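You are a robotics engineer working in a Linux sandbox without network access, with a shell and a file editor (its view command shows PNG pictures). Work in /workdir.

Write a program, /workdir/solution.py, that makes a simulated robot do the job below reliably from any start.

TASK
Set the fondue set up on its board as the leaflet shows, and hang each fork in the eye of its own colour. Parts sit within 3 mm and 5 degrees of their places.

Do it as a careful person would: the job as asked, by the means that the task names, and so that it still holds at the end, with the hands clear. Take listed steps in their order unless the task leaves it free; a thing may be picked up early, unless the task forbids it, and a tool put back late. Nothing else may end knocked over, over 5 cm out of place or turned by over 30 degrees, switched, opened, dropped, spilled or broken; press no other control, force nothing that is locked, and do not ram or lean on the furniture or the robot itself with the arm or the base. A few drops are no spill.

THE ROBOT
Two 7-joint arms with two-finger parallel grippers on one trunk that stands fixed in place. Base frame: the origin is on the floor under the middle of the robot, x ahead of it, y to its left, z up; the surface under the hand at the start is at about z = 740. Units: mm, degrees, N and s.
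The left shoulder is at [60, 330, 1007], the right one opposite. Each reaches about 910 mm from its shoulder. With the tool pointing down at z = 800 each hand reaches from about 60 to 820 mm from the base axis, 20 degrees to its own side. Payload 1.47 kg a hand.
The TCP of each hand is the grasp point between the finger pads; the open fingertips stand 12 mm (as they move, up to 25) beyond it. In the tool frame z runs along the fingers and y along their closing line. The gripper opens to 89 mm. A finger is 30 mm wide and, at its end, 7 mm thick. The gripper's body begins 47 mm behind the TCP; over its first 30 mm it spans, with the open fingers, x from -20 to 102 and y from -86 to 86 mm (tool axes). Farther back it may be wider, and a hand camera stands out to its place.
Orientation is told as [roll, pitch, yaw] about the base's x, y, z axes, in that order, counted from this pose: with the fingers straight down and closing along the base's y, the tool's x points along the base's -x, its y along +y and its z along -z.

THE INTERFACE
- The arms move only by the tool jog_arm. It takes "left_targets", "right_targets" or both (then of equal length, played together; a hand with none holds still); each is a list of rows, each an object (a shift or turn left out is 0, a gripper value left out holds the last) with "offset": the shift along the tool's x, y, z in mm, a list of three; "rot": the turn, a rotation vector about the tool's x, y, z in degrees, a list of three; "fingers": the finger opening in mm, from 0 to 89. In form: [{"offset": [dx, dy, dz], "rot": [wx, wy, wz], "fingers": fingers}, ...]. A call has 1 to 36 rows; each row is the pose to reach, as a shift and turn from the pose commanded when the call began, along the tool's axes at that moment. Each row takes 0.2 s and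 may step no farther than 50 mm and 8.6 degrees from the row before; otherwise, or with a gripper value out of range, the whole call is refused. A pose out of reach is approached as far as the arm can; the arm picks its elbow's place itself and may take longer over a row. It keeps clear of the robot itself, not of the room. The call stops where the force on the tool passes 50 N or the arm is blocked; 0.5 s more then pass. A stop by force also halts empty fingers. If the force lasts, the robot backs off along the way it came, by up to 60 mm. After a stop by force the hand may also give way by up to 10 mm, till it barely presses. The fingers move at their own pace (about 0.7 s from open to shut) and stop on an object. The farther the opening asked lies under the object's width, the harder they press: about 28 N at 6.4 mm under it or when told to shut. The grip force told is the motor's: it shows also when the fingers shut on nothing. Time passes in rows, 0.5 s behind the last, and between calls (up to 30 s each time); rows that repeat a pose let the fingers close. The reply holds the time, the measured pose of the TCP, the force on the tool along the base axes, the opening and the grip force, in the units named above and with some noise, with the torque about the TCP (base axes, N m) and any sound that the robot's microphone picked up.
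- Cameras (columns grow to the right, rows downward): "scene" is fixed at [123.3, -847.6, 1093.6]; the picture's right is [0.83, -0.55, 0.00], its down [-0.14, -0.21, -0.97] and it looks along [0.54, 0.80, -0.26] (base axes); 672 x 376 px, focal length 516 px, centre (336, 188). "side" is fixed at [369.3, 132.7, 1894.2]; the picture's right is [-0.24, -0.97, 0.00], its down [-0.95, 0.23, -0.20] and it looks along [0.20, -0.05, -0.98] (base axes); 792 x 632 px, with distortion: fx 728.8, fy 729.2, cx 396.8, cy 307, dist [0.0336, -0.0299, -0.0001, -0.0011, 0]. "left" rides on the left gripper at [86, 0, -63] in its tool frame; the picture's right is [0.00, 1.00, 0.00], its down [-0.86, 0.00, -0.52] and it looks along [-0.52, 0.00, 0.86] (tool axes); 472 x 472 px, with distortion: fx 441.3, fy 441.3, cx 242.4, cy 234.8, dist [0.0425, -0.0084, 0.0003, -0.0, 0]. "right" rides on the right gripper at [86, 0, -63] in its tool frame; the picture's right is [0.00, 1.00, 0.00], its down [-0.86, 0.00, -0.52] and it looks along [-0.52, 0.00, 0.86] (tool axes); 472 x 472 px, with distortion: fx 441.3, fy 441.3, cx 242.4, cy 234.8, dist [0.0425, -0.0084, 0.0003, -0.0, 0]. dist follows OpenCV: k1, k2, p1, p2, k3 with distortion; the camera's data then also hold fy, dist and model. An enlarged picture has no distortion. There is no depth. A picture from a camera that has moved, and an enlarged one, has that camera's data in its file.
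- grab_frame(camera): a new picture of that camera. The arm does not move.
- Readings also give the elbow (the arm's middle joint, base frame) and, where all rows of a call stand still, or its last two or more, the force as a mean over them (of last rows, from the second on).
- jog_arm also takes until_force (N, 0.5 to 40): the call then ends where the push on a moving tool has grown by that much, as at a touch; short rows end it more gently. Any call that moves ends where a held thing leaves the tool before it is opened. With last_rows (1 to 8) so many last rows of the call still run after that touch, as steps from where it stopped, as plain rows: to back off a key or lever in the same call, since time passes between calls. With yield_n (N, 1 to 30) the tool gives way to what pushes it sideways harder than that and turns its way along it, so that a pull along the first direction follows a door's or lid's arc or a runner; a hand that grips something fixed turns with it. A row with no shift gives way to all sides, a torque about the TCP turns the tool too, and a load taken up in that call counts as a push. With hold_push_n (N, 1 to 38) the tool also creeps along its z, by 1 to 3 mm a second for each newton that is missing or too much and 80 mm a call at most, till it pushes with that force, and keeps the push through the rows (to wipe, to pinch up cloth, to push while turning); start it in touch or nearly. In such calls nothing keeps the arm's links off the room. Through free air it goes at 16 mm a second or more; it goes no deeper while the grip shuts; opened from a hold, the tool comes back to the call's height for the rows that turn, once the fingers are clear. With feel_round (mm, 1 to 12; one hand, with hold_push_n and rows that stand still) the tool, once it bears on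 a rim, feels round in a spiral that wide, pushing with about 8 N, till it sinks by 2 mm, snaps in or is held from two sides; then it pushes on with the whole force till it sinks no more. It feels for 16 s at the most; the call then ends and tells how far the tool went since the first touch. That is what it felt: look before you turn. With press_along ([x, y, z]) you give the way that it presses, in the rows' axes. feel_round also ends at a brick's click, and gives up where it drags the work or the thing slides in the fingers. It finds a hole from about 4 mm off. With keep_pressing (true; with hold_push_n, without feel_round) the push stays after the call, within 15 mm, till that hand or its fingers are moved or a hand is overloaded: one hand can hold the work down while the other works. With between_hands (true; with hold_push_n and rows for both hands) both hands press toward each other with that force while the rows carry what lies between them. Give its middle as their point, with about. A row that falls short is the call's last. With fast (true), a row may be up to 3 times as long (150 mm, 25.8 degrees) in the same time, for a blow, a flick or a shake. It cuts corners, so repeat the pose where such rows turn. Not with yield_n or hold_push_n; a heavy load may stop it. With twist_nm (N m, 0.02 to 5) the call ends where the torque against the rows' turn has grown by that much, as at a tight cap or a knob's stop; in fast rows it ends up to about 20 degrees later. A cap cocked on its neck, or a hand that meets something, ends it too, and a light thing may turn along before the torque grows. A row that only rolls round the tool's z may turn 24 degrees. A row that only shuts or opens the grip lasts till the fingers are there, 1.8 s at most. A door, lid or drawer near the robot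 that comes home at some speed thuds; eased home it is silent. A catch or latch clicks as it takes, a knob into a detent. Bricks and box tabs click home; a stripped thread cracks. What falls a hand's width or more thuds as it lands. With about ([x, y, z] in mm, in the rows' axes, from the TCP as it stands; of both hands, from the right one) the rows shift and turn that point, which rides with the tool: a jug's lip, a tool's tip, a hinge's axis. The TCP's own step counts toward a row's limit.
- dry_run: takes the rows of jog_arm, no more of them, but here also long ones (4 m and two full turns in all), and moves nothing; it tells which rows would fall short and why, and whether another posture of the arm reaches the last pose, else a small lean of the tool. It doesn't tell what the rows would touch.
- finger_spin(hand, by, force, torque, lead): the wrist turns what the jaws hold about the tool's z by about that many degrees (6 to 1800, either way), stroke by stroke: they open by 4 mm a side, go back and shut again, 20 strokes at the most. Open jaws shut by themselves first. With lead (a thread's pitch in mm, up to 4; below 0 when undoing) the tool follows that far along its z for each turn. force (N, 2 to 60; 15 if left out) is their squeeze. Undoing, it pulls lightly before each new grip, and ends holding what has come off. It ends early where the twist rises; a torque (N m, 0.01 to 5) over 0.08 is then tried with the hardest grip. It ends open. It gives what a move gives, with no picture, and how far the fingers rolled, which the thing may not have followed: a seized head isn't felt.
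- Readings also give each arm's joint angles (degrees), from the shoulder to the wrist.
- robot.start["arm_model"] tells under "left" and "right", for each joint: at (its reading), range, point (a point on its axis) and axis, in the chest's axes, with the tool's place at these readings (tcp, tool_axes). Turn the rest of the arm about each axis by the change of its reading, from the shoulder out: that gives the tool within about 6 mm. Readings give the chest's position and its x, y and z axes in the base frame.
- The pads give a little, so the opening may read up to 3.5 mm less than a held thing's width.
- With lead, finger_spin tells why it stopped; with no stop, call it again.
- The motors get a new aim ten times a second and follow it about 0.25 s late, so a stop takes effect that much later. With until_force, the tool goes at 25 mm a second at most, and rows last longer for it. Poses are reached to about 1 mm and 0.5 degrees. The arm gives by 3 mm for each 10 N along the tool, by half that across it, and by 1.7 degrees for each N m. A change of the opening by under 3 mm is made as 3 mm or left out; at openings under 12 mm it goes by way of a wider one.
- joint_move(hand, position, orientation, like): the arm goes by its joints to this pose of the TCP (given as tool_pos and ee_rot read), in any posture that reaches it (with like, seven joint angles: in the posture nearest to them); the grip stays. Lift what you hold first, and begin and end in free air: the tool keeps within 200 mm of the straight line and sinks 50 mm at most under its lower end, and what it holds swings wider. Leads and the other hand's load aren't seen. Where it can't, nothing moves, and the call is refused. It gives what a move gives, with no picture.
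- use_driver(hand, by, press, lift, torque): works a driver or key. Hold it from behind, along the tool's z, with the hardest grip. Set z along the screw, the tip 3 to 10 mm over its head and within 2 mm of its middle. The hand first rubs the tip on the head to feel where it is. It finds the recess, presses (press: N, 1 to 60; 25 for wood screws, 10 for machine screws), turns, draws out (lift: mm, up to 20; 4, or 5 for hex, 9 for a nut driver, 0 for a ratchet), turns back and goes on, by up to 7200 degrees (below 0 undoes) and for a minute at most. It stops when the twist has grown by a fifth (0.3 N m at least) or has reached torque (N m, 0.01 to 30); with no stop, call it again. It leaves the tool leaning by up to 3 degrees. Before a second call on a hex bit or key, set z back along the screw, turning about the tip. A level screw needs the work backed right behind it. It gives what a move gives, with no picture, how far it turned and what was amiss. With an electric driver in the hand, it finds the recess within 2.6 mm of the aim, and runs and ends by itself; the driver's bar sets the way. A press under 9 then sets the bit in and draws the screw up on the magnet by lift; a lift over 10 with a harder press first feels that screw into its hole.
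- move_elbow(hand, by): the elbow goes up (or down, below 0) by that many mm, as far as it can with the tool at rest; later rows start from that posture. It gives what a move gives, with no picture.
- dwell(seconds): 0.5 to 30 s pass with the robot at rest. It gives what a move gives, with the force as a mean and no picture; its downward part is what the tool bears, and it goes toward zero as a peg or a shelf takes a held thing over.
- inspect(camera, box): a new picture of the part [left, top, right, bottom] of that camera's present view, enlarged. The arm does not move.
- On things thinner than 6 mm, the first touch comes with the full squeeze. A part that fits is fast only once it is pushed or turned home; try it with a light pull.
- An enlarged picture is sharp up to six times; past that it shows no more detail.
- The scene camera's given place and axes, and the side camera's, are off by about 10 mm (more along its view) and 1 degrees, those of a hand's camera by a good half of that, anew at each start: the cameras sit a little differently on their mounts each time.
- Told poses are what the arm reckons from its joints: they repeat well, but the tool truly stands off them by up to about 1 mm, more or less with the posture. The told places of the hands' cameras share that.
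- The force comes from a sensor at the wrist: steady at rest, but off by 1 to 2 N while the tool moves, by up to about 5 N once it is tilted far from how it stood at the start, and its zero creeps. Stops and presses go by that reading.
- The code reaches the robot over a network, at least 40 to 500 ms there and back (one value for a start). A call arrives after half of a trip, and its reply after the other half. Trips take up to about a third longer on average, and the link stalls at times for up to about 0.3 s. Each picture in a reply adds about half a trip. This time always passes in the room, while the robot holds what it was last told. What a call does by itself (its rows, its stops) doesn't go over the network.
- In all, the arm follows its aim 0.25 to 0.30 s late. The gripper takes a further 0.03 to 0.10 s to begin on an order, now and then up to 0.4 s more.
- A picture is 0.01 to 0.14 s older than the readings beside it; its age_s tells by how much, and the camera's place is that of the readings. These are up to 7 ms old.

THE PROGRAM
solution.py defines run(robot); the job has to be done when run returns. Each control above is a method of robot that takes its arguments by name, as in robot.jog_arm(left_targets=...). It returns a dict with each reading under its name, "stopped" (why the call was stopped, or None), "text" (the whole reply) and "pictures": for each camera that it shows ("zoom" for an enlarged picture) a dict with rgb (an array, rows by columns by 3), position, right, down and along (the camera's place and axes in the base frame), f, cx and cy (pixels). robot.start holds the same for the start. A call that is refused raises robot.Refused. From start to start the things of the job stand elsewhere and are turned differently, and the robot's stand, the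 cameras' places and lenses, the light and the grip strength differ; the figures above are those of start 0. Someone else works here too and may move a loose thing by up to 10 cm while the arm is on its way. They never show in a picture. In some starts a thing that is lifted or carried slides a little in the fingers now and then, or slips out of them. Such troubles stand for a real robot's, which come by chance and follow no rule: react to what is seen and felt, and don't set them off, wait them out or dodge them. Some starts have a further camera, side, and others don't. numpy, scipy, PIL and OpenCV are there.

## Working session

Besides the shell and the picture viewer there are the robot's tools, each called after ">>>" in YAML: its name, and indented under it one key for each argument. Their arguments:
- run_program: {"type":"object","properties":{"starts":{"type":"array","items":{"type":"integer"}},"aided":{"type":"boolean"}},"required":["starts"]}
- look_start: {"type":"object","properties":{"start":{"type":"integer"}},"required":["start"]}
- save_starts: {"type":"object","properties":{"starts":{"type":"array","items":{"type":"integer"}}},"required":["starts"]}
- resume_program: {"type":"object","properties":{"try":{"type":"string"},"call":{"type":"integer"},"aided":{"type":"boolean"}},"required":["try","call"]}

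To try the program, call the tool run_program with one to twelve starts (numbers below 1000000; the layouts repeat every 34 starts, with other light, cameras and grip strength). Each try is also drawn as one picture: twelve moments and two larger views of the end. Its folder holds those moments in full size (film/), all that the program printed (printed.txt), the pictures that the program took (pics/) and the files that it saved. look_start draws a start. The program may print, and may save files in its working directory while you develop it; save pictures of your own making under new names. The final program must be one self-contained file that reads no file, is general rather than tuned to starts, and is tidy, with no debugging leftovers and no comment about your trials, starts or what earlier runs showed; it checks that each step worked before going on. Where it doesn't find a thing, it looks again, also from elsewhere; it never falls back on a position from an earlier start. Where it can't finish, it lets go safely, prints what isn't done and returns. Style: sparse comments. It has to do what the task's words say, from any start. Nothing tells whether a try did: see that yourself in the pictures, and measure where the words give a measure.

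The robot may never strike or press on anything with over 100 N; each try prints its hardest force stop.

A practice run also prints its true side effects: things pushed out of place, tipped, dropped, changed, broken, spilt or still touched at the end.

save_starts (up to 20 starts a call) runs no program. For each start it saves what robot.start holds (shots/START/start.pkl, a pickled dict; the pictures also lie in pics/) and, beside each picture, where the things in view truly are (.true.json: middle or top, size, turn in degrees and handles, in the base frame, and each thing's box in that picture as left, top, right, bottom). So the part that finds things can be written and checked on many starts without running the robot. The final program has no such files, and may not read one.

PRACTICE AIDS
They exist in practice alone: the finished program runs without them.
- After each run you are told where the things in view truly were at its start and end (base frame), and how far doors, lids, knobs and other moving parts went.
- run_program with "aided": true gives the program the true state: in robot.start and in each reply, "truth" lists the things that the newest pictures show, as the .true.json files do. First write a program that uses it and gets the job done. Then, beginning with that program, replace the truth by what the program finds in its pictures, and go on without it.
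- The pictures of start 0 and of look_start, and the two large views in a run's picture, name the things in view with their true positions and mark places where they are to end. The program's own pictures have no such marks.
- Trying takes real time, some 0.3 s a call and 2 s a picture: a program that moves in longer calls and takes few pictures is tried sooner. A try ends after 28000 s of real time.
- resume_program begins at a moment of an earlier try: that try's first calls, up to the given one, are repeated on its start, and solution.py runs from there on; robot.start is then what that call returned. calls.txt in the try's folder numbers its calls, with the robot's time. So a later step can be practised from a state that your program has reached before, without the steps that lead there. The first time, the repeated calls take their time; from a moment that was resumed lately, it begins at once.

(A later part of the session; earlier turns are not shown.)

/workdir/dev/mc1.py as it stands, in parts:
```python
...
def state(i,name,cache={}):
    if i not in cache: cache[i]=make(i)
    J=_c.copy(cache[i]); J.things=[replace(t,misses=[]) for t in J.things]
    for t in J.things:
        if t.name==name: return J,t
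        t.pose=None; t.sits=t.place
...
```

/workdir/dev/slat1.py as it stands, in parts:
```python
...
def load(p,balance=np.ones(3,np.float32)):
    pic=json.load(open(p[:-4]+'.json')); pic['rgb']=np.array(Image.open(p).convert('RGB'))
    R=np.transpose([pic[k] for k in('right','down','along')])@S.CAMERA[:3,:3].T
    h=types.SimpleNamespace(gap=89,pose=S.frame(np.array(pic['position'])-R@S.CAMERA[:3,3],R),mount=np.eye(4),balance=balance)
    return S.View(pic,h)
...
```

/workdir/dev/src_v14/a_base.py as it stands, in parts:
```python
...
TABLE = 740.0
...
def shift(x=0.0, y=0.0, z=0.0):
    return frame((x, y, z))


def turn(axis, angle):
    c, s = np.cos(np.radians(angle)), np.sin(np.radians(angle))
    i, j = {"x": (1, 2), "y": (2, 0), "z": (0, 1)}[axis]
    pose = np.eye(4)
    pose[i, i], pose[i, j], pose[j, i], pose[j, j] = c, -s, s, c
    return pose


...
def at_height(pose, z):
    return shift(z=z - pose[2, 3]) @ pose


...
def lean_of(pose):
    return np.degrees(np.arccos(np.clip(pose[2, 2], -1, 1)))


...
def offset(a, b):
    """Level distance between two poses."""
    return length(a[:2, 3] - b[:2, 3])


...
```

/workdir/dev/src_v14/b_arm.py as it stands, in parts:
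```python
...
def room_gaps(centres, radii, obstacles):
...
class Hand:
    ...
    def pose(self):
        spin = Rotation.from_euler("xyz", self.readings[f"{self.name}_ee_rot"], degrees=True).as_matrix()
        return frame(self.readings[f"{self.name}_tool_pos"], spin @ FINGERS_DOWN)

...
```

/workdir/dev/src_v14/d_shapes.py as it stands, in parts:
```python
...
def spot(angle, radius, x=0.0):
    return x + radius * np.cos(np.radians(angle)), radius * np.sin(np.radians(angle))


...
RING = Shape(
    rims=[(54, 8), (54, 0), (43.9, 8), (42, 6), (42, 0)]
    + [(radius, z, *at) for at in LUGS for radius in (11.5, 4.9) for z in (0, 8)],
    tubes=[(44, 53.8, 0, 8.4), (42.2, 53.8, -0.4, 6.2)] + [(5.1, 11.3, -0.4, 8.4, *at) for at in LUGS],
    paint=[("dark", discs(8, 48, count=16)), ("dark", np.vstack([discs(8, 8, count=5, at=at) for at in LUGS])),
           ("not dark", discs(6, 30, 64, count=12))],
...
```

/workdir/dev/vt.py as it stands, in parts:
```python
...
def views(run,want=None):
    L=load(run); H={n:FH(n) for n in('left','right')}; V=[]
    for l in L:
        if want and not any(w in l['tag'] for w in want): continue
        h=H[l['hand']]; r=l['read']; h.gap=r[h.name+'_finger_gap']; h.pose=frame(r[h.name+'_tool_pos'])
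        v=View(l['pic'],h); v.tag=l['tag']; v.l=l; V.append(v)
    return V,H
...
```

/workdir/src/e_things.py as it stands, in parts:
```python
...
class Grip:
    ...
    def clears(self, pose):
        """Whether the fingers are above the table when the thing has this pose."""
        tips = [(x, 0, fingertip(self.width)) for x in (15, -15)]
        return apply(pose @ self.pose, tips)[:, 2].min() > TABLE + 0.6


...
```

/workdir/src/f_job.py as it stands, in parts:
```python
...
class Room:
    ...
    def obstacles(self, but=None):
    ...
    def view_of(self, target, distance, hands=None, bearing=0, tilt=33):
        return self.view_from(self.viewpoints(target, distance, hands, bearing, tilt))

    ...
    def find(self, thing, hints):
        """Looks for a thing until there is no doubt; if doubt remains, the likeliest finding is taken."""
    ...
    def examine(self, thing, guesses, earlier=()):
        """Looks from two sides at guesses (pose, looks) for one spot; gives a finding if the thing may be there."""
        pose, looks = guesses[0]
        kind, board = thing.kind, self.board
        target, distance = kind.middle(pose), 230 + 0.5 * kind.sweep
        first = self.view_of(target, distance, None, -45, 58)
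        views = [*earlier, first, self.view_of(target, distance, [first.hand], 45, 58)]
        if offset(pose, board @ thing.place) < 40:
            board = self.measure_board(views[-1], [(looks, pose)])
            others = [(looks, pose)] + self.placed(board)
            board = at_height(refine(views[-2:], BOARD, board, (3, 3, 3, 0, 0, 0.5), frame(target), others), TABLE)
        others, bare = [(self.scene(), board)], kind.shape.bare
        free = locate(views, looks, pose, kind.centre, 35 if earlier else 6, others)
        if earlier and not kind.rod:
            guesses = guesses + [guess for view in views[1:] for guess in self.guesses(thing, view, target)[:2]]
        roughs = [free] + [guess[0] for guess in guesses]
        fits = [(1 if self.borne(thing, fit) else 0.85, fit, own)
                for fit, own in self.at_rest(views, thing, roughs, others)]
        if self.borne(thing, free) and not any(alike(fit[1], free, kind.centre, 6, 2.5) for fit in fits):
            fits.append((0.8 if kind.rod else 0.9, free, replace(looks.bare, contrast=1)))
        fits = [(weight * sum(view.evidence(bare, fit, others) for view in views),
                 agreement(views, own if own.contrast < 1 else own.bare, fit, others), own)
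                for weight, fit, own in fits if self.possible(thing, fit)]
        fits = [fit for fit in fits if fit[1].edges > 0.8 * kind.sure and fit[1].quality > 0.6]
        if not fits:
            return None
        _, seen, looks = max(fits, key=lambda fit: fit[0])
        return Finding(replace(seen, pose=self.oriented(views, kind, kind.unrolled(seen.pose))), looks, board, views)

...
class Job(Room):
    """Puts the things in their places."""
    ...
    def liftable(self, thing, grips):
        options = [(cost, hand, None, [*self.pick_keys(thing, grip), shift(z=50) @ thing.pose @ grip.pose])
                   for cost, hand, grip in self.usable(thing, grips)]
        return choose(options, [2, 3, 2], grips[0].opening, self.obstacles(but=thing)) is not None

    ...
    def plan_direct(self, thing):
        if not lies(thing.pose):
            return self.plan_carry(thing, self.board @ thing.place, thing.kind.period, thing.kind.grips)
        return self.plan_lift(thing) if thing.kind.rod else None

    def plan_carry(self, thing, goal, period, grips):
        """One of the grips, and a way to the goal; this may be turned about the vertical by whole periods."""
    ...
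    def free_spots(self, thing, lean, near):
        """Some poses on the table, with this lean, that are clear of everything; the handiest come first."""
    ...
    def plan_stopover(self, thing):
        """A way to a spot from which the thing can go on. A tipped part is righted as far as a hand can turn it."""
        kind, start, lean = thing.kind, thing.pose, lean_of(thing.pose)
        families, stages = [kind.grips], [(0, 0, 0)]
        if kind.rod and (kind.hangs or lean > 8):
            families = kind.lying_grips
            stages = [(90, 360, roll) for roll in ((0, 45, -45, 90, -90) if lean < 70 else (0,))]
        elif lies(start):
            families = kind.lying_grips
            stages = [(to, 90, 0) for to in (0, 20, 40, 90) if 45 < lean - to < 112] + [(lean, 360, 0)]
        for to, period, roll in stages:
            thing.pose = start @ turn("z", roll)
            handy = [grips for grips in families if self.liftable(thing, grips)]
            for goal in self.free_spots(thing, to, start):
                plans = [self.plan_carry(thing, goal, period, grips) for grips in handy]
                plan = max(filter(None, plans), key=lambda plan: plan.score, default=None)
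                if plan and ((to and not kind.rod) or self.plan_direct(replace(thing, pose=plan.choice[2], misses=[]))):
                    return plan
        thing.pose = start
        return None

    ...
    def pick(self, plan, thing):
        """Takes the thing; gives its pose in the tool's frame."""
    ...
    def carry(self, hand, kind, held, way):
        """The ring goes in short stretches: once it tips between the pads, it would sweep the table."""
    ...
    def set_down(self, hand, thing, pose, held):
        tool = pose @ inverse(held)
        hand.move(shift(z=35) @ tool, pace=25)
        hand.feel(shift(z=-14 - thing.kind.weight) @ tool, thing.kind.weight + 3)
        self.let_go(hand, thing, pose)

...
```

```bash
cd /workdir && cat dev/hook.py; cat build.sh; python - <<'EOF'
import glob,json,numpy as np
n=0
for r in sorted(glob.glob('runs/05[345]*')):
    P=[p for p in sorted(glob.glob(r+'/pics/*.json'),key=lambda p:int(p.split('/')[-1].split('_')[0])) if not p.split('/')[-1].startswith('000') and 'true' not in p]
    C=[json.load(open(p)) for p in P]; out=[]
    for i in range(18,len(P)-1):
        a,b=C[i],C[i+1]
        if 'zoom' in P[i] or 'zoom' in P[i+1]: continue
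        d=np.linalg.norm(np.subtract(a['position'],b['position'])); ang=np.degrees(np.arccos(min(1,np.dot(a['along'],b['along']))))
        k=int(P[i+1].split('/')[-1].split('_')[0])-int(P[i].split('/')[-1].split('_')[0])
        if k>=3 and d<70 and P[i].split('_')[-1]==P[i+1].split('_')[-1] and a['along'][2]>-0.985: out.append('%s:%.0f'%(P[i].split('/')[-1][:-5],d))
    if out: print(r[-12:],out)
EOF
```

```text
# ---- dev logging
import pickle as _pk, time as _time, traceback as _tb
np.set_printoptions(precision=1,suppress=True,linewidth=190)
class _Log:
    def __init__(s, r): s.r=r; s.start=r.start; s.Refused=r.Refused; s.log=[]; s.last=dict(r.start); s.truth=r.start.get('truth') or []; s.tag='survey'; s.n=0; s.hand='left'; s.p0=0; s.f=open('out.txt','w')
    def say(s,*a,loud=False):
        t=' '.join(str(x) for x in a); print('[%d %.0fs]'%(s.n,s.last['time_s']),t,file=s.f,flush=True)
        if loud: print('[%d]'%s.n,t[:150])
    def __getattr__(s, n):
        def f(**k):
            s.n+=1
            o=getattr(s.r,n)(**k)
            s.last.update({a:b for a,b in o.items() if a not in('pictures','truth')})
            if o.get('truth') is not None: s.truth=o['truth']
            for c,p in (o.get('pictures') or {}).items():
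                s.log.append(dict(tag=s.tag,call=s.n,hand=k.get('camera'),pic={a:b for a,b in p.items() if a!='rgb'},read={a:b for a,b in s.last.items() if a not in('pictures','truth','text','arm_model')},truth=o.get('truth'),extra=dict(EXTRA)))
            if o.get('stopped') and 'changed by as much' not in o['stopped']: s.say('   [stopped]',o['stopped'][:75] if 'left the tool' not in o['stopped'] else 'left the tool','moved',(np.array(o[s.hand+'_tool_pos'])-s.p0).round(),'gap',o[s.hand+'_finger_gap'],loud=True)
            t=o.get('text') or ''
            if 'sound' in t or 'hear' in t: s.say('   [sound]',[l for l in t.split('\n') if 'sound' in l or 'hear' in l])
            return o
        return f
EXTRA={}; _R=None; _S=[]; _J=None
_TN={'snuffer':'burner snuffer','pot':'fondue pot'}
def _tp(t):
    c=np.array(t['centre']); z=t['foot_top_z'][0]; n=t['name']
    if n=='stove ring': return standing(c[0],c[1],c[2]-4,t['yaw'])@shift(0,-9.7)
    if n=='fondue pot': return standing(c[0],c[1],z,t['yaw']-90)@shift(-30)
    if 'fork' in n: return shift(*c) if t['foot_top_z'][1]-z>100 else standing(*c,t['yaw']+90)@shift(-57.5)
    if 'board' in n: return standing(c[0],c[1],z,t['yaw'])@shift(100)
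    return standing(c[0],c[1],z,0)
def _err(name,pose):
    n=_TN.get(name,'stove leg' if 'leg' in name else name.replace(' fork',' fondue fork')); T=[_tp(t) for t in _R.truth if t['name']==n]
    if not T or pose is None: return ''
    T=min(T,key=lambda T:offset(T,pose)); return 'err%s'%(pose-T)[:3,3]
_track=track
def track(*a,**k): s=_track(*a,**k); _S.append(s); return s
def _sc(): t=' '.join('%.2f/%.2f'%(s.edges,s.paint) for s in _S[-6:]); _S.clear(); return t
def _wrap(cls,name,after=None,before=None):
    old=getattr(cls,name)
    def f(self,*a,**k):
        if before: before(self,*a,**k)
        try: r=old(self,*a,**k)
        except Setback as e:
            if not hasattr(e,'told'): e.told=1; _R.say('  SETBACK',_R.tag,'in',name+':',str(e)[:45] if 'left the tool' not in str(e) else 'slip',_sc(),loud=True)
            raise
        if after: after(self,r,*a,**k)
        return r
    setattr(cls,name,f)
def _tag(t,**ex): _R.tag=t; EXTRA.clear(); EXTRA.update(ex,mounts={h.name:(h.mount,h.balance) for h in _J.hands},board=_J.board,leaflet=_J.leaflet,things={t.name:(t.pose,t.sits) for t in _J.things})
def _nm(t): return t.name.replace(' ','_')
_wrap(Room,'calibrate',lambda s,r,h:_R.say('mount',h.name,as_six(h.mount),_err('fondue board',s.board),_sc()),lambda s,h:_tag('board'))
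_wrap(Room,'find_board',lambda s,r,v:_R.say('board found',s.board[:3,3],'%.1f'%yaw_of(s.board),_err('fondue board',s.board),_sc()))
_wrap(Room,'survey',lambda s,r:_R.say('brink','[np.float64(%.1f)'%s.brink,'leaflet',s.leaflet[:2,3],'missing',[t.name for t in s.things if t.pose is None],_sc()[:0]))
_wrap(Room,'find',lambda s,r,t,h:_R.say('  found',t.name,_rel(s,t),_err(t.name,s.pose_of(t)),_sc()[:0],loud=t.sits is None),lambda s,t,h:_tag('find '+_nm(t)))
_wrap(Room,'confirm',lambda s,r,v,t,sp:_R.say('  confirm',_sc(),_err(t.name,t.pose)))
_wrap(Room,'verify',lambda s,r,v,t,p:_R.say('  verify',t.name,r,_sc(),t.sits is not None and (t.sits-t.place)[:3,3],_err(t.name,s.pose_of(t)),loud=False))
def _rel(s,t):
    p=s.pose_of(t)
    if p is None: return ''
    return '%s rel %s lean %.1f yaw %.1f'%('sits' if t.sits is not None else 'loose',(inverse(s.board@t.place)@p)[:3,3],lean_of(p),wrap(yaw_of(p)-yaw_of(s.board@t.place),t.kind.period or 360))
_wrap(Room,'examine',lambda s,r,t,g,e=():(_R.say('  examine',t.name,len(g),t.kind.middle(g[0][0]).round(),r and 'e%.2f p%.2f lean %.0f %s'%(r.seen.edges,r.seen.paint,lean_of(r.seen.pose),_err(t.name,r.seen.pose)),_sc()[:0]),_tag('find '+_nm(t))),lambda s,t,g,e=():_tag('examine '+_nm(t),pose=g[0][0],n_earlier=len(e)))
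_wrap(Job,'pick',lambda s,r,p,t:(_R.say('  picked gap',p.hand.gap,'force',_R.last[p.hand.name+'_finger_force']),setattr(_R,'hand',p.hand.name),setattr(_R,'p0',p.hand.pose[:3,3])),lambda s,p,t:(_tag('look '+_nm(t),grip=p.choice[0].pose),_R.say(t.name,p.hand.name,'tilt %.0f margin %.0f'%(180-lean_of(t.pose@p.choice[0].pose),p.margin))))
_wrap(Job,'sight',lambda s,r,h,t,held,b=None:_R.say('  sight',_sc(),'held moved',as_six(inverse(held)@r[0]),'SLID' if length(as_six(inverse(held)@r[0]))>4 else '','board',(r[1]@t.place-s.board@t.place)[:2,3],'%.1f'%wrap(yaw_of(r[1])-yaw_of(s.board)),_err('fondue board',r[1])),lambda s,h,t,held,b=None:_tag(('sight ' if b is None else 'hover ')+_nm(t),held=held))
_judge=judge; _LJ=[None]
def judge(*a,**k): _LJ[0]=_judge(*a,**k); return _LJ[0]
def _wit(s,r,h,t,held):
    P=h.pose@r[0]; T=[x for x in _R.truth if x['name']=='fondue pot']; B=[x for x in _R.truth if x['name']=='fondue board']; e=''
    if T and B: e='err rel board %s tilt %s/%.1f yaw %.1f'%(apply(inverse(_tp(B[0])),[T[0]['centre']])[0]-apply(inverse(s.board)@P,[(30,0,34.5)])[0],T[0]['tilt'],lean_of(P),wrap(T[0]['yaw']-B[0]['yaw']-90-yaw_of(P)+yaw_of(s.board)))
    _R.say('  witness moved',as_six(inverse(held)@r[0]),e,_sc(),loud=True)
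_wrap(Job,'witness',_wit,lambda s,h,t,held:_tag('witness '+_nm(t),pose=h.pose@held,balls=h.balls()))
_wrap(Job,'lower',lambda s,r,h,k,tool:_R.say('  lower' if r<6 else '  lower %s HIGH'%_R.tag,'%.1f'%r,_R.last[h.name+'_contact_force'],loud=r>=6))
_wrap(Job,'let_go',None,lambda s,h,t,p:_tag('after '+_nm(t),pose=p))
_wrap(Job,'set_down',lambda s,r,h,t,p,held:_R.say('  set down',t.name,p[:3,3],'lean %.0f'%lean_of(p),loud=True))
for _n in ('transfer','deliver','withdraw','refind_board'): _wrap(Job,_n)
_tr=trails
def trails(v,k,held):
    _R.log[-1]['tag']='trail'; _R.log[-1]['extra']=dict(EXTRA,held=held)
    r=_tr(v,k,held); p=_S[-1].pose; _R.say('  trails',r,'lean %.1f low %.0f'%(lean_of(p),p[2,3]-k.depth(p)-TABLE),_sc(),loud=r); return r
PRESET=0; UPTO=99
_fs=fondue_set
def fondue_set(b):
    T=_fs(b)
    for t in T[:PRESET]: t.sits=t.place
    return T[:UPTO]
_id=Room.identify
def _idn(s,v):
    keep=s.things; pre=[t for t in keep if t.sits is not None]
    for t in pre: t.pose=s.board@t.sits
    _id(s,v)
Room.identify=_idn
ONLY=range(5); FAKE=False
_fit=Job.fit
Job.fit=lambda s,t:_fit(s,t) if s.things.index(t) in ONLY else None
_wrap(Room,'find_slat',lambda s,r,v,n,sp:_R.say('  slat',r[:2,3],'%.0f'%yaw_of(r),loud=True))
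_wrap(Job,'put_slat_back',lambda s,r:_R.say('  put back',r,s.slat[:2,3],'%.0f'%yaw_of(s.slat),loud=True),lambda s:_tag('slat'))
if FAKE:
    _n=[0]; _tr2=trails; _pb=Job.put_slat_back
    def trails(v,k,held):
        _n[0]+=1; return _tr2(v,k,held) or _n[0]==1+int(_J.board[0,3])%2
    def _pb2(s):
        s.slat=shift(50,55)@s.slat@turn('z',65); return _pb(s)
    Job.put_slat_back=_pb2
AGAIN={}
_fits=Thing.fits
Thing.fits=lambda s,p,b:_fits(s,p,b) and s.placings>=AGAIN.get(s.name,0)
_loc=locate
def locate(v,looks,*a):
    if looks is POT_BODY: _R.say('  BLIND',loud=True)
    return _loc(v,looks,*a)
ALWAYS=False
if ALWAYS:
    _v=Room.verify
    def _vv(s,v,t,p):
        _v(s,v,t,p); t.sits=None; return False
    Room.verify=_vv
DROP={'snuffer':1,'leg 1':2}; RACKDROP=True; CAP=330
_carry=Job.carry; _CUR=[None]; _RNG=[None]
def _cy(s,hand,kind,held,way):
    t=_CUR[0]
    if DROP.get(t.name,0)>0 and len(way)==9 and offset(way[-1],s.board@t.place)<5:
        if _RNG[0] is None: _RNG[0]=np.random.default_rng(int(abs(_R.start['left_tool_pos'][0]*10+s.board[0,3]*1000)))
        DROP[t.name]-=1; d=np.r_[0,np.cumsum(length(np.diff(way[:,:3,3],axis=0)))]
        u=np.interp(_RNG[0].uniform(0.1,0.93)*d[-1],d,np.arange(9)); k=int(u)
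        if RACKDROP and t.name=='snuffer':
            us=np.arange(0,7.9,.1); pts=np.array([between(way[int(x)],way[int(x)+1],[x%1])[0][:3,3]*(1,1,0) for x in us])
            g=room_gaps(pts,0,[p for o in s.things if o.kind.hangs for p in o.holder]); ok=us[g<=0]
            if len(ok): u=max(0,_RNG[0].choice(ok)-.2); k=int(u); _R.say('over rack',loud=True)
        P=between(way[k],way[k+1],[u-k])[0]
        hand.move(*way[:k+1]@inverse(held),P@inverse(held),pace=25)
        v=inverse(hand.aim)[:3,:3]@unit(way[k+1][:3,3]-way[k][:3,3])
        hand.call('jog_arm',**{hand.name+'_targets':[{'offset':(v*a).tolist(),'fingers':min(89,hand.gap+12)} for a in(14,28,28,28)]}); hand.aim=hand.pose
        hand.fingers(0); _R.say('DROP',t.name,P[:3,3].round(),'rel',(inverse(s.board)@P)[:2,3].round(),loud=True)
        raise Setback('forced drop')
    return _carry(s,hand,kind,held,way)
Job.carry=_cy
_fit2=Job.fit
class Cap(Exception): pass
_ex2=Room.examine
def _ex(s,t,*a):
    if len(_CUR)>1 and _R.n-_CUR[1]>CAP: raise Cap()
    return _ex2(s,t,*a)
Room.examine=_ex
def _ft(s,t):
    _CUR[0]=t; _CUR[1:]=[_R.n]
    try: r=_fit2(s,t)
    except Cap: r='cap'
    if r: _R.say('FAILED',t.name,r,loud=True)
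    return None
Job.fit=_ft
_wrap(Job,'plan_rescue',lambda s,r,t:_R.say('  RESCUE',r and (r.choice[0].rough,r.choice[0].opening,r.hand.name),loud=True))
if DROP: Job.put_slat_back=lambda s:True
_init=Job.__init__
def _i(s,r):
    global _J; _init(s,r); _J=s
Job.__init__=_i
_run=run
def run(robot):
    global _R; _R=_Log(robot)
    try: _run(_R)
    finally:
        import resource; _pk.dump(_R.log,open('log.pkl','wb')); print('rss',resource.getrusage(0).ru_maxrss//1000,'time %.0f'%_R.last['time_s'])
#!/bin/bash
cd /workdir; cat src/a_base.py src/b_arm.py src/c_vision.py src/d_shapes.py src/e_things.py src/f_job.py > solution.py
[ "$1" = dev ] && cat dev/hook.py >> solution.py
python -c "import solution"
053_start761 ['088_left:30', '189_right:58', '211_right:58', '233_right:57', '247_left:23', '256_left:66', '310_left:66', '338_left:31', '343_left:69']
053_start762 ['137_left:30', '262_right:58', '284_right:58', '298_left:19']
053_start763 ['091_left:30', '110_left:65', '122_left:52', '255_right:25', '258_right:57', '279_right:60']
053_start764 ['088_left:30', '202_right:57', '224_right:57', '239_left:20', '253_left:27', '336_right:69', '395_right:69']
053_start765 ['089_left:30', '146_right:63', '212_right:26', '215_right:58', '225_right:24', '332_left:0', '354_left:0', '451_left:0', '626_right:38', '629_right:58', '643_left:19']
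053_start766 ['089_left:30', '205_right:58', '227_right:57', '241_left:19']
053_start767 ['088_left:30', '232_right:57', '251_right:27', '254_right:57']
053_start768 ['087_left:30', '191_right:32', '199_right:23', '208_right:25', '211_right:57', '221_right:23', '232_right:58', '246_left:19', '346_right:61']
053_start769 ['115_left:26', '151_right:64', '213_right:57', '250_right:57', '273_right:57', '288_left:18', '323_left:67', '371_left:31', '577_right:70']
053_start770 ['090_left:30', '237_right:56', '257_right:60', '440_right:61']
054_start771 ['090_left:29', '104_left:52', '216_right:58', '264_right:58', '278_left:19']
054_start772 ['090_left:30', '104_left:53', '250_right:26', '253_right:59', '274_right:56', '296_right:57', '310_left:18', '344_left:67']
054_start773 ['090_left:30', '103_left:53', '182_right:57', '204_right:58', '226_right:58', '240_left:18', '333_left:25']
054_start774 ['091_left:30', '104_left:53', '242_right:26', '245_right:57', '266_right:58', '280_left:19', '494_right:68']
054_start775 ['087_left:30', '179_right:57', '201_right:59', '223_right:58', '237_left:19', '272_left:65']
054_start776 ['090_left:30', '137_left:51', '249_right:58', '271_right:56', '281_right:24', '292_right:58', '304_right:19', '419_right:63', '541_right:65']
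054_start777 ['087_left:30', '239_right:58', '253_left:19', '331_left:25']
054_start778 ['105_left:53', '213_right:59', '235_right:59', '256_right:57', '271_left:19']
054_start779 ['087_left:31', '242_right:23', '253_right:57', '269_left:19', '332_left:64']
054_start780 ['144_left:53', '152_left:25', '189_right:63', '221_right:25', '224_right:57', '245_right:58', '267_right:59', '281_left:19', '290_left:61']
054_start781 ['116_left:27', '271_left:19', '383_right:61', '470_right:63']
054_start782 ['090_left:30', '104_left:53', '148_right:62', '204_right:56', '226_right:58', '240_left:24']
055_start777 ['088_left:32', '264_right:24', '275_right:58', '289_left:19']
055_start783 ['227_right:57', '249_right:59', '270_right:57', '284_left:19']
055_start784 ['204_right:59', '226_right:58', '405_right:69']
055_start785 ['088_left:30', '102_left:51', '146_right:62', '212_right:56', '234_right:57', '248_left:24', '257_left:69', '386_right:60']
055_start786 ['086_left:30', '182_left:57', '270_left:18', '284_left:26', '495_left:67']
055_start787 ['152_right:64', '187_right:58', '209_right:58', '231_right:58', '266_left:20', '335_left:26', '412_right:61']
055_start788 ['087_left:31', '105_left:40', '201_left:0', '215_left:1', '237_left:0', '428_left:0', '458_left:48', '461_left:33', '474_left:1', '502_left:0', '514_left:41', '627_right:32', '773_left:58', '806_left:19']
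055_start790 ['089_left:30', '103_left:52', '182_right:57', '204_right:58', '226_right:56', '238_right:20', '243_right:35']
055_start791 ['087_left:30', '101_left:50', '145_right:62', '370_right:38', '373_right:58', '386_left:23', '483_right:63']
055_start792 ['114_left:26', '135_left:28', '184_right:59', '206_right:58', '228_right:58', '242_left:22', '251_left:63']
055_start793 ['145_right:53', '153_right:25', '197_right:26', '210_right:24', '221_right:57', '243_right:58', '265_right:57', '279_left:20']
```

```bash
cd /workdir && python - <<'EOF'
p='src/f_job.py'; s=open(p).read()
old='''        views = [*earlier, first, self.view_of(target, distance, [first.hand], 45, 58)]
'''
new='''        views = [*earlier, first, self.view_of(target, distance, [first.hand], 45, 58)]
        if offset(views[-1].camera, first.camera) < 70:  # that hand does not get round it
            with suppress(OutOfReach):
                views[-1] = self.view_of(target, distance, [first.hand.other], 45 * first.hand.side, 58)
'''
assert s.count(old)==1; s=s.replace(old,new)
old='''        for to, period, roll in stages:
            thing.pose = start @ turn("z", roll)
            handy = [grips for grips in families if self.liftable(thing, grips)]
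            for goal in self.free_spots(thing, to, start):
'''
new='''        # On its slat the ring can be gripped aslant, which reaches farther.
        slats = [shift(x, y, TABLE + 12) for x, y, *_ in thing.holder if kind.shape is RING]
        for to, period, roll in stages:
            thing.pose = start @ turn("z", roll)
            handy = [grips for grips in families if self.liftable(thing, grips)]
            for goal in [slat for slat in slats if offset(slat, start) > 20] + self.free_spots(thing, to, start):
'''
assert s.count(old)==1; s=s.replace(old,new)
open(p,'w').write(s)
EOF
cd dev && cat > mv5.py <<'EOF'
from mc1 import *
rng=np.random.default_rng(1)
for i in eval(sys.argv[1]):
    row=''; t0=time.time()
    for d in range(0,360,30):
        J,t=state(i,'stove ring'); t.pose=at_height(shift(*spot(d,rng.uniform(95,170)))@t.pose,TABLE)@turn('z',rng.uniform(0,120))
        if room_gaps(t.pose[None,:3,3]*(1,1,0),60,J.obstacles(but=t))[0]<2 or t.pose[0,3]<J.brink+60: continue
        p=J.plan_direct(t)
        if p: row+=' D'; continue
        p=J.plan_stopover(t)
        if not p: row+=' -(%.0f,%.0f)'%tuple(t.pose[:2,3]); continue
        t.pose=p.choice[2]; q=J.plan_direct(t)
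        row+=' s%.0f(%s,m%.0f)>%s'%(t.pose[2,3]-TABLE,p.hand.name[0],p.margin,q and '%.0f(m%.0f)'%(180-lean_of(q.choice[0].pose),q.margin))
    print(i,row,'%.0fs'%(time.time()-t0),flush=True)
EOF
export OMP_NUM_THREADS=1 OPENBLAS_NUM_THREADS=1; (python mv5.py 15,19 > mv0.txt 2>&1 & python mv5.py 22,2 > mv1.txt 2>&1; wait); cat mv0.txt mv1.txt
```

```text
15  s12(l,m29)>24(m25) s12(l,m24)>24(m26) s12(l,m29)>24(m20) s12(l,m25)>24(m27) s12(l,m29)>24(m24) s12(l,m27)>24(m28) s12(l,m24)>24(m26) 12s
19  s12(l,m28)>12(m21) s12(l,m28)>12(m23) s12(l,m23)>24(m26) s12(l,m24)>24(m27) s12(l,m29)>24(m25) s12(l,m28)>12(m23) 11s
22  s12(l,m28)>24(m27) s12(l,m29)>24(m25) s12(l,m28)>24(m26) s12(l,m24)>24(m26) s12(l,m24)>24(m27) s12(l,m25)>24(m27) 10s
2  D D D D D D D 2s
```

```bash
cd /workdir && sed -i 's/first.camera) < 70:/first.camera) < 50:/' src/f_job.py && cp dev/hook.py dev/hook_old.py && python - <<'EOF'
p='dev/hook.py'; s=open(p).read()
s=s.replace("ONLY=range(5); FAKE=False","ONLY=range(8); FAKE=False").replace("DROP={'snuffer':1,'leg 1':2}","DROP={}")
s=s.replace("_init=Job.__init__",'''_once=[0]; _tf=Job.transfer
def _tfx(s,t):
    if t.name=='snuffer' and len(t.kind.grips)>100:
        want=(54,60,65)[int(round(s.board[0,3]/7))%3]; t.kind.grips=[g for g in t.kind.grips if abs(180-lean_of(g.pose)-want)<1]
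    if 'ring' in t.name and not _once[0]:
        _once[0]=1; grips=[g for g in t.kind.grips if g.clears(shift(z=TABLE))]
        plan=next(filter(None,(s.plan_carry(t,goal,0,grips) for goal in s.free_spots(t,0,t.pose))))
        held=s.pick(plan,t); t.pose=None; s.carry(plan.hand,t.kind,held,plan.choice[1]); s.set_down(plan.hand,t,plan.choice[2],held)
        s.slat_in_doubt=True
        return s.find(t,[plan.choice[2]])
    return _tf(s,t)
Job.transfer=_tfx
_init=Job.__init__''')
open(p,'w').write(s)
EOF
./build.sh dev
```

```text
(no output)
```

>>> run_program:
  starts: [15,19,22,7,26,28]
  aided: true

```text
start 15: the program ran to its end; ended at 684 s after 315 calls; force stops 0; side effects: none; picture: runs/056_start15/film.png
truly, at the start (base frame, mm): fondue board middle [715.0, -54.0, 812.0], turned -91.0 degrees; stove leg middle [762.0, -259.0, 785.0], turned -96.0 degrees; stove leg middle [757.0, -299.0, 785.0], turned -96.0 degrees; stove leg middle [753.0, -339.0, 785.0], turned -96.0 degrees; burner bowl middle [469.0, 19.0, 753.0], turned -21.0 degrees; fuel tin middle [571.0, -64.0, 756.0], turned -8.0 degrees; burner cover middle [543.0, -142.0, 747.0], turned 72.0 degrees; burner snuffer middle [671.0, -503.0, 752.0], turned 179.0 degrees; stove ring middle [518.0, 151.0, 756.0], turned -85.0 degrees; fondue pot middle [661.0, 451.0, 775.0], turned -56.0 degrees; splash guard middle [727.0, 231.0, 753.0], turned -73.0 degrees; red fondue fork middle [566.0, -366.0, 761.0], turned -72.0 degrees; yellow fondue fork middle [535.0, -268.0, 761.0], turned -72.0 degrees; green fondue fork middle [586.0, -430.0, 761.0], turned -72.0 degrees; blue fondue fork middle [555.0, -333.0, 761.0], turned -72.0 degrees; white fondue fork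 middle [545.0, -301.0, 761.0], turned -72.0 degrees
truly, at the end (base frame, mm): fondue board middle [716.0, -54.0, 812.0], turned -91.0 degrees; stove leg middle [779.0, 7.0, 800.0], turned -107.0 degrees; stove leg middle [687.0, 62.0, 800.0], turned -37.0 degrees; stove leg middle [685.0, -45.0, 800.0], turned -100.0 degrees; burner bowl middle [717.0, 8.0, 773.0], turned -10.0 degrees; fuel tin middle [717.0, 8.0, 780.0], turned 3.0 degrees; burner cover middle [717.0, 8.0, 793.0], turned 90.0 degrees; burner snuffer middle [717.0, 7.0, 806.0], turned -168.0 degrees; stove ring middle [727.0, 8.0, 834.0], turned -91.0 degrees; fondue pot middle [661.0, 451.0, 775.0], turned -56.0 degrees; splash guard middle [727.0, 231.0, 753.0], turned -73.0 degrees; red fondue fork middle [566.0, -366.0, 761.0], turned -72.0 degrees; yellow fondue fork middle [535.0, -268.0, 761.0], turned -72.0 degrees; green fondue fork middle [586.0, -430.0, 761.0], turned -72.0 degrees; blue fondue fork middle [555.0, -333.0, 761.0], turned -72.0 degrees; white fondue fork middle [545.0, -301.0, 761.0], turned -72.0 degrees
[60]   slat [506.9 150.3] -81
[235]   set down stove ring [ 670. -540.  740.] lean 0
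[246]   SETBACK find stove_ring in find_slat: the slat is not to be seen 
[246]   found stove ring loose rel [548.5 -33.7 -90. ] lean 0.0 yaw -59.1 err[0.1 0.8 0. ] 
[270]   set down stove ring [506.9 150.3 752. ] lean 0
[283]   slat [511.9 152.5] -85
[283]   found stove ring loose rel [-139.2 -212.6  -78. ] lean 0.0 yaw 7.8 err[0.6 0.1 0. ] 
[314]   put back True [506.9 150.3] -81
Not done: pot, splash guard, green fork, yellow fork, blue fork, red fork, white fork, purple fork
rss 500 time 684

start 19: the program ran to its end; ended at 645 s after 329 calls; force stops 0; side effects: none; picture: runs/056_start19/film.png
truly, at the start (base frame, mm): fondue board middle [681.0, -61.0, 812.0], turned -90.0 degrees; stove leg middle [715.0, -285.0, 785.0], turned -90.0 degrees; stove leg middle [715.0, -325.0, 785.0], turned -90.0 degrees; stove leg middle [715.0, -365.0, 785.0], turned -90.0 degrees; burner bowl middle [536.0, 70.0, 753.0], turned 77.0 degrees; fuel tin middle [485.0, -230.0, 756.0], turned -4.0 degrees; burner cover middle [517.0, -134.0, 747.0], turned 125.0 degrees; burner snuffer middle [703.0, -482.0, 752.0], turned 6.0 degrees; stove ring middle [508.0, 222.0, 756.0], turned -77.0 degrees; fondue pot middle [611.0, 402.0, 775.0], turned -81.0 degrees; splash guard middle [679.0, 218.0, 753.0], turned -4.0 degrees; red fondue fork middle [565.0, -417.0, 761.0], turned -88.0 degrees; yellow fondue fork middle [562.0, -315.0, 761.0], turned -88.0 degrees; green fondue fork middle [568.0, -485.0, 761.0], turned -88.0 degrees; blue fondue fork middle [564.0, -383.0, 761.0], turned -88.0 degrees; white fondue fork middle [563.0, -349.0, 761.0], turned -88.0 degrees
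truly, at the end (base frame, mm): fondue board middle [683.0, -18.0, 812.0], turned -90.0 degrees; stove leg middle [744.0, 44.0, 800.0], turned -35.0 degrees; stove leg middle [651.0, 97.0, 800.0], turned -55.0 degrees; stove leg middle [652.0, -10.0, 800.0], turned -88.0 degrees; burner bowl middle [682.0, 44.0, 773.0], turned 68.0 degrees; fuel tin middle [683.0, 44.0, 780.0], turned 14.0 degrees; burner cover middle [683.0, 44.0, 793.0], turned 146.0 degrees; burner snuffer middle [683.0, 43.0, 806.0], turned -10.0 degrees; stove ring middle [693.0, 44.0, 834.0], turned -90.0 degrees; fondue pot middle [611.0, 402.0, 775.0], turned -81.0 degrees; splash guard middle [679.0, 218.0, 753.0], turned -4.0 degrees; red fondue fork middle [565.0, -417.0, 761.0], turned -88.0 degrees; yellow fondue fork middle [562.0, -315.0, 761.0], turned -88.0 degrees; green fondue fork middle [568.0, -485.0, 761.0], turned -88.0 degrees; blue fondue fork middle [564.0, -383.0, 761.0], turned -88.0 degrees; white fondue fork middle [563.0, -349.0, 761.0], turned -88.0 degrees
[59]   slat [500.6 222.6] -77
[70]   SETBACK sight burner_bowl in sight: the board has been moved 0.70/0.83 0.63/0.84 0.01/1.00
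[76]   set down burner bowl [536.6  70.1 740. ] lean 0
[98]   found burner bowl loose rel [ -27.2 -145.1  -20. ] lean 0.0 yaw 89.8 err[ 1.  -0.3 -0. ] 
[284]   set down stove ring [490. 510. 740.] lean 0
[295]   SETBACK find stove_ring in find_slat: the slat is not to be seen 
[295]   found stove ring loose rel [-468.9 -190.6  -90. ] lean 0.0 yaw 20.0 err[-0.1  0.6  0. ] 
[328]   put back True [500.6 222.6] -77
Not done: pot, splash guard, green fork, yellow fork, blue fork, red fork, white fork, purple fork
rss 495 time 645

start 22: the program ran to its end; ended at 542 s after 313 calls; force stops 0; side effects: none; picture: runs/056_start22/film.png
truly, at the start (base frame, mm): fondue board middle [714.0, 43.0, 812.0], turned 93.0 degrees; stove leg middle [766.0, -170.0, 785.0], turned -93.0 degrees; stove leg middle [764.0, -210.0, 785.0], turned -93.0 degrees; stove leg middle [762.0, -249.0, 785.0], turned -93.0 degrees; burner bowl middle [476.0, 121.0, 753.0], turned 97.0 degrees; fuel tin middle [556.0, -61.0, 756.0], turned -39.0 degrees; burner cover middle [461.0, 4.0, 747.0], turned 139.0 degrees; burner snuffer middle [813.0, -418.0, 752.0], turned 24.0 degrees; stove ring middle [516.0, 289.0, 756.0], turned -94.0 degrees; fondue pot middle [701.0, 523.0, 775.0], turned -159.0 degrees; splash guard middle [721.0, 291.0, 753.0], turned -85.0 degrees; red fondue fork middle [621.0, -310.0, 761.0], turned -88.0 degrees; yellow fondue fork middle [618.0, -208.0, 761.0], turned -88.0 degrees; green fondue fork middle [623.0, -378.0, 761.0], turned -88.0 degrees; blue fondue fork middle [620.0, -276.0, 761.0], turned -88.0 degrees; white fondue fork middle [619.0, -242.0, 761.0], turned -88.0 degrees
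truly, at the end (base frame, mm): fondue board middle [714.0, 43.0, 812.0], turned 93.0 degrees; stove leg middle [745.0, 36.0, 800.0], turned -108.0 degrees; stove leg middle [751.0, -71.0, 800.0], turned -112.0 degrees; stove leg middle [655.0, -22.0, 800.0], turned -72.0 degrees; burner bowl middle [717.0, -19.0, 773.0], turned 126.0 degrees; fuel tin middle [717.0, -19.0, 780.0], turned -42.0 degrees; burner cover middle [717.0, -19.0, 793.0], turned 150.0 degrees; burner snuffer middle [717.0, -19.0, 806.0], turned 55.0 degrees; stove ring middle [722.0, -28.0, 834.0], turned -147.0 degrees; fondue pot middle [701.0, 523.0, 775.0], turned -159.0 degrees; splash guard middle [721.0, 291.0, 753.0], turned -85.0 degrees; red fondue fork middle [621.0, -310.0, 761.0], turned -88.0 degrees; yellow fondue fork middle [618.0, -208.0, 761.0], turned -88.0 degrees; green fondue fork middle [623.0, -378.0, 761.0], turned -88.0 degrees; blue fondue fork middle [620.0, -276.0, 761.0], turned -88.0 degrees; white fondue fork middle [619.0, -242.0, 761.0], turned -88.0 degrees
[62]   slat [509.8 288.8] 85
[233]   set down stove ring [520. 480. 740.] lean 0
[244]   SETBACK find stove_ring in find_slat: the slat is not to be seen 
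[244]   found stove ring loose rel [507.8 171.2 -90. ] lean 0.0 yaw -43.5 err[ 0.3  0.  -0. ] 
[268]   set down stove ring [509.8 288.8 752. ] lean 0
[279]   slat [501.  292.1] -94
[279]   found stove ring loose rel [316.9 191.6 -78. ] lean 0.0 yaw -6.4 err[-0.6  0.2 -0. ] 
[312]   put back True [509.8 288.8] 85
Not done: pot, splash guard, purple fork, white fork, red fork, blue fork, yellow fork, green fork
rss 502 time 542

start 7: the program ran to its end; ended at 661 s after 375 calls; force stops 0; side effects: none; picture: runs/056_start7/film.png
truly, at the start (base frame, mm): fondue board middle [657.0, -5.0, 812.0], turned -89.0 degrees; stove leg middle [704.0, -238.0, 785.0], turned -67.0 degrees; stove leg middle [720.0, -275.0, 785.0], turned -67.0 degrees; stove leg middle [736.0, -312.0, 785.0], turned -67.0 degrees; burner bowl middle [441.0, 37.0, 753.0], turned 0.0 degrees; fuel tin middle [455.0, -165.0, 756.0], turned -128.0 degrees; burner cover middle [433.0, -63.0, 747.0], turned -149.0 degrees; burner snuffer middle [894.0, -239.0, 752.0], turned -16.0 degrees; stove ring middle [508.0, 256.0, 756.0], turned -97.0 degrees; fondue pot middle [751.0, 465.0, 775.0], turned -43.0 degrees; splash guard middle [698.0, 251.0, 753.0], turned -89.0 degrees; red fondue fork middle [553.0, -361.0, 761.0], turned -91.0 degrees; yellow fondue fork middle [555.0, -259.0, 761.0], turned -91.0 degrees; green fondue fork middle [551.0, -429.0, 761.0], turned -91.0 degrees; blue fondue fork middle [554.0, -327.0, 761.0], turned -91.0 degrees; white fondue fork middle [555.0, -293.0, 761.0], turned -91.0 degrees
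truly, at the end (base frame, mm): fondue board middle [657.0, -5.0, 812.0], turned -89.0 degrees; stove leg middle [718.0, 58.0, 800.0], turned -44.0 degrees; stove leg middle [625.0, 111.0, 800.0], turned -34.0 degrees; stove leg middle [626.0, 3.0, 800.0], turned -68.0 degrees; burner bowl middle [656.0, 57.0, 773.0], turned -20.0 degrees; fuel tin middle [657.0, 56.0, 780.0], turned -101.0 degrees; burner cover middle [656.0, 56.0, 793.0], turned -127.0 degrees; burner snuffer middle [656.0, 57.0, 806.0], turned -15.0 degrees; stove ring middle [667.0, 57.0, 834.0], turned -89.0 degrees; fondue pot middle [751.0, 465.0, 775.0], turned -43.0 degrees; splash guard middle [698.0, 251.0, 753.0], turned -89.0 degrees; red fondue fork middle [553.0, -361.0, 761.0], turned -91.0 degrees; yellow fondue fork middle [555.0, -259.0, 761.0], turned -91.0 degrees; green fondue fork middle [551.0, -429.0, 761.0], turned -91.0 degrees; blue fondue fork middle [554.0, -327.0, 761.0], turned -91.0 degrees; white fondue fork middle [555.0, -293.0, 761.0], turned -91.0 degrees
[59]   slat [501.2 235.8] 83
[69]    [stopped] left the tool moved [123.  12.  50.] gap 0.0
[70]   SETBACK look burner_bowl in transfer: slip 
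[93]   found burner bowl loose rel [   6.8 -125.   -20. ] lean 0.0 yaw 89.5 err[ 0.  -0.4  0. ] 
[168]   set down snuffer [ 520. -180.  740.] lean 0
[206]   found snuffer loose rel [ 235.5 -139.7  -54. ] lean 0.0 yaw 89.5 err[ 0.3 -0.3 -0. ] 
[331]   set down stove ring [520. 420. 740.] lean 0
[342]   SETBACK find stove_ring in find_slat: the slat is not to be seen 
[342]   found stove ring loose rel [-364.8 -132.3  -90. ] lean 0.0 yaw 12.3 err[ 0.7  0.2 -0. ] 
[374]   slat [503.5 258.5] 83
[374]   put back True [501.2 235.8] 83
Not done: pot, splash guard, green fork, yellow fork, blue fork, red fork, white fork, purple fork
rss 501 time 661

start 26: the program ran to its end; ended at 514 s after 291 calls; force stops 0; side effects: none; picture: runs/056_start26/film.png
truly, at the start (base frame, mm): fondue board middle [660.0, 0.0, 812.0], turned -90.0 degrees; stove leg middle [738.0, -231.0, 785.0], turned -87.0 degrees; stove leg middle [739.0, -271.0, 785.0], turned -87.0 degrees; stove leg middle [741.0, -311.0, 785.0], turned -87.0 degrees; burner bowl middle [484.0, -44.0, 753.0], turned 174.0 degrees; fuel tin middle [467.0, 65.0, 756.0], turned 106.0 degrees; burner cover middle [455.0, -161.0, 747.0], turned -80.0 degrees; burner snuffer middle [862.0, -267.0, 752.0], turned 128.0 degrees; stove ring middle [483.0, 273.0, 756.0], turned -111.0 degrees; fondue pot middle [719.0, 455.0, 775.0], turned -78.0 degrees; splash guard middle [660.0, 253.0, 753.0], turned -97.0 degrees; red fondue fork middle [569.0, -368.0, 761.0], turned -73.0 degrees; yellow fondue fork middle [540.0, -270.0, 761.0], turned -73.0 degrees; green fondue fork middle [589.0, -433.0, 761.0], turned -73.0 degrees; blue fondue fork middle [559.0, -335.0, 761.0], turned -73.0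 degrees; white fondue fork middle [549.0, -302.0, 761.0], turned -73.0 degrees
truly, at the end (base frame, mm): fondue board middle [660.0, 0.0, 812.0], turned -90.0 degrees; stove leg middle [722.0, 62.0, 800.0], turned -69.0 degrees; stove leg middle [629.0, 115.0, 800.0], turned -54.0 degrees; stove leg middle [629.0, 8.0, 800.0], turned -34.0 degrees; burner bowl middle [660.0, 61.0, 773.0], turned 132.0 degrees; fuel tin middle [660.0, 61.0, 780.0], turned 115.0 degrees; burner cover middle [660.0, 61.0, 793.0], turned -82.0 degrees; burner snuffer middle [660.0, 61.0, 806.0], turned 97.0 degrees; stove ring middle [655.0, 70.0, 834.0], turned 30.0 degrees; fondue pot middle [719.0, 455.0, 775.0], turned -78.0 degrees; splash guard middle [660.0, 253.0, 753.0], turned -97.0 degrees; red fondue fork middle [569.0, -368.0, 761.0], turned -73.0 degrees; yellow fondue fork middle [540.0, -270.0, 761.0], turned -73.0 degrees; green fondue fork middle [589.0, -433.0, 761.0], turned -73.0 degrees; blue fondue fork middle [559.0, -335.0, 761.0], turned -73.0 degrees; white fondue fork middle [549.0, -302.0, 761.0], turned -73.0 degrees
[59]   slat [480.  275.7] 70
[188]    [stopped] left the tool moved [-6.  8. 50.] gap 0.0
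[189]   SETBACK look leg_3 in transfer: slip 
[202]   found leg 3 loose rel [318.2 113.7 -15. ] lean 0.0 yaw 91.4 err[ 0.8  0.1 -0. ] 
[247]   set down stove ring [490. 450. 740.] lean 0
[258]   SETBACK find stove_ring in find_slat: the slat is not to be seen 
[258]   found stove ring loose rel [-388.4 -170.5  -90. ] lean 0.0 yaw 2.1 err[ 0.5 -0.6 -0. ] 
[290]   put back True [480.  275.7] 70
Not done: pot, splash guard, green fork, yellow fork, blue fork, red fork, white fork, purple fork
rss 502 time 514

start 28: the program ran to its end; ended at 799 s after 438 calls; force stops 0; side effects: none; picture: runs/056_start28/film.png
truly, at the start (base frame, mm): fondue board middle [622.0, -107.0, 812.0], turned -91.0 degrees; stove leg middle [673.0, -339.0, 785.0], turned -78.0 degrees; stove leg middle [681.0, -378.0, 785.0], turned -78.0 degrees; stove leg middle [689.0, -418.0, 785.0], turned -78.0 degrees; burner bowl middle [458.0, -80.0, 753.0], turned -121.0 degrees; fuel tin middle [357.0, -283.0, 756.0], turned -1.0 degrees; burner cover middle [412.0, -203.0, 747.0], turned -64.0 degrees; burner snuffer middle [807.0, -596.0, 752.0], turned -17.0 degrees; stove ring middle [447.0, 172.0, 756.0], turned -96.0 degrees; fondue pot middle [547.0, 403.0, 775.0], turned 92.0 degrees; splash guard middle [624.0, 188.0, 753.0], turned -95.0 degrees; red fondue fork middle [466.0, -459.0, 761.0], turned -100.0 degrees; yellow fondue fork middle [483.0, -359.0, 761.0], turned -100.0 degrees; green fondue fork middle [455.0, -526.0, 761.0], turned -100.0 degrees; blue fondue fork middle [472.0, -426.0, 761.0], turned -100.0 degrees; white fondue fork middle [478.0, -392.0, 761.0], turned -100.0 degrees
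truly, at the end (base frame, mm): fondue board middle [622.0, -107.0, 812.0], turned -91.0 degrees; stove leg middle [685.0, -46.0, 800.0], turned -53.0 degrees; stove leg middle [594.0, 9.0, 800.0], turned -42.0 degrees; stove leg middle [591.0, -98.0, 800.0], turned -69.0 degrees; burner bowl middle [623.0, -44.0, 773.0], turned -126.0 degrees; fuel tin middle [624.0, -44.0, 780.0], turned -13.0 degrees; burner cover middle [624.0, -45.0, 793.0], turned -117.0 degrees; burner snuffer middle [723.0, -324.0, 752.0], turned -56.0 degrees; stove ring middle [619.0, -36.0, 834.0], turned 29.0 degrees; fondue pot middle [547.0, 403.0, 775.0], turned 92.0 degrees; splash guard middle [624.0, 188.0, 753.0], turned -95.0 degrees; red fondue fork middle [466.0, -459.0, 761.0], turned -100.0 degrees; yellow fondue fork middle [483.0, -359.0, 761.0], turned -100.0 degrees; green fondue fork middle [455.0, -526.0, 761.0], turned -100.0 degrees; blue fondue fork middle [472.0, -426.0, 761.0], turned -100.0 degrees; white fondue fork middle [478.0, -392.0, 761.0], turned -100.0 degrees
[61]   slat [441.8 174.1] 85
[159]    [stopped] left the tool moved [-52. 257. 125.] gap 0.0
[160]   SETBACK look snuffer in transfer: slip 
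[174]   found snuffer loose rel [277.4 104.4 -54. ] lean 0.0 yaw 91.0 err[-0.3 -0.5 -0. ] 
[174]   SETBACK find snuffer in transfer: no hand can take it to its place 
[186]   found snuffer loose rel [277.2 104.2 -54. ] lean 0.0 yaw 91.0 err[-0.5 -0.2  0. ] 
[186]   SETBACK find snuffer in transfer: no hand can take it to its place 
[198]   found snuffer loose rel [277.2 104.3 -54. ] lean 0.0 yaw 91.0 err[-0.5 -0.2  0. ] 
[198]   SETBACK find snuffer in transfer: no hand can take it to its place 
[210]   found snuffer loose rel [277.3 104.4 -54. ] lean 0.0 yaw 91.0 err[-0.3 -0.3  0. ] 
[210]   SETBACK find snuffer in transfer: no hand can take it to its place 
[211] FAILED snuffer no hand can take it to its place
[263]    [stopped] left the tool moved [-98. 320.  70.] gap 0.0
[264]   SETBACK look leg_3 in transfer: slip 
[289]   found leg 3 loose rel [ 22.1 -23.8  -0. ] lean 0.0 yaw 90.2 err[ 1.1 -1.  -0. ] 
[332]   set down stove ring [640. 540. 740.] lean 0
[403]   SETBACK find stove_ring in find_slat: the slat is not to be seen 0.09/0.56 0.09/0.58 0.19/0.59 0.05/0.64 0.10/0.60 0.07/0.65
[403]   found stove ring loose rel [-586.5    7.   -90. ] lean 0.0 yaw -51.1 err[ 0.2 -0.  -0. ] 
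[437]   put back True [441.8 174.1] 85
Not done: snuffer, pot, splash guard, green fork, yellow fork, blue fork, red fork, white fork, purple fork
rss 502 time 799
```

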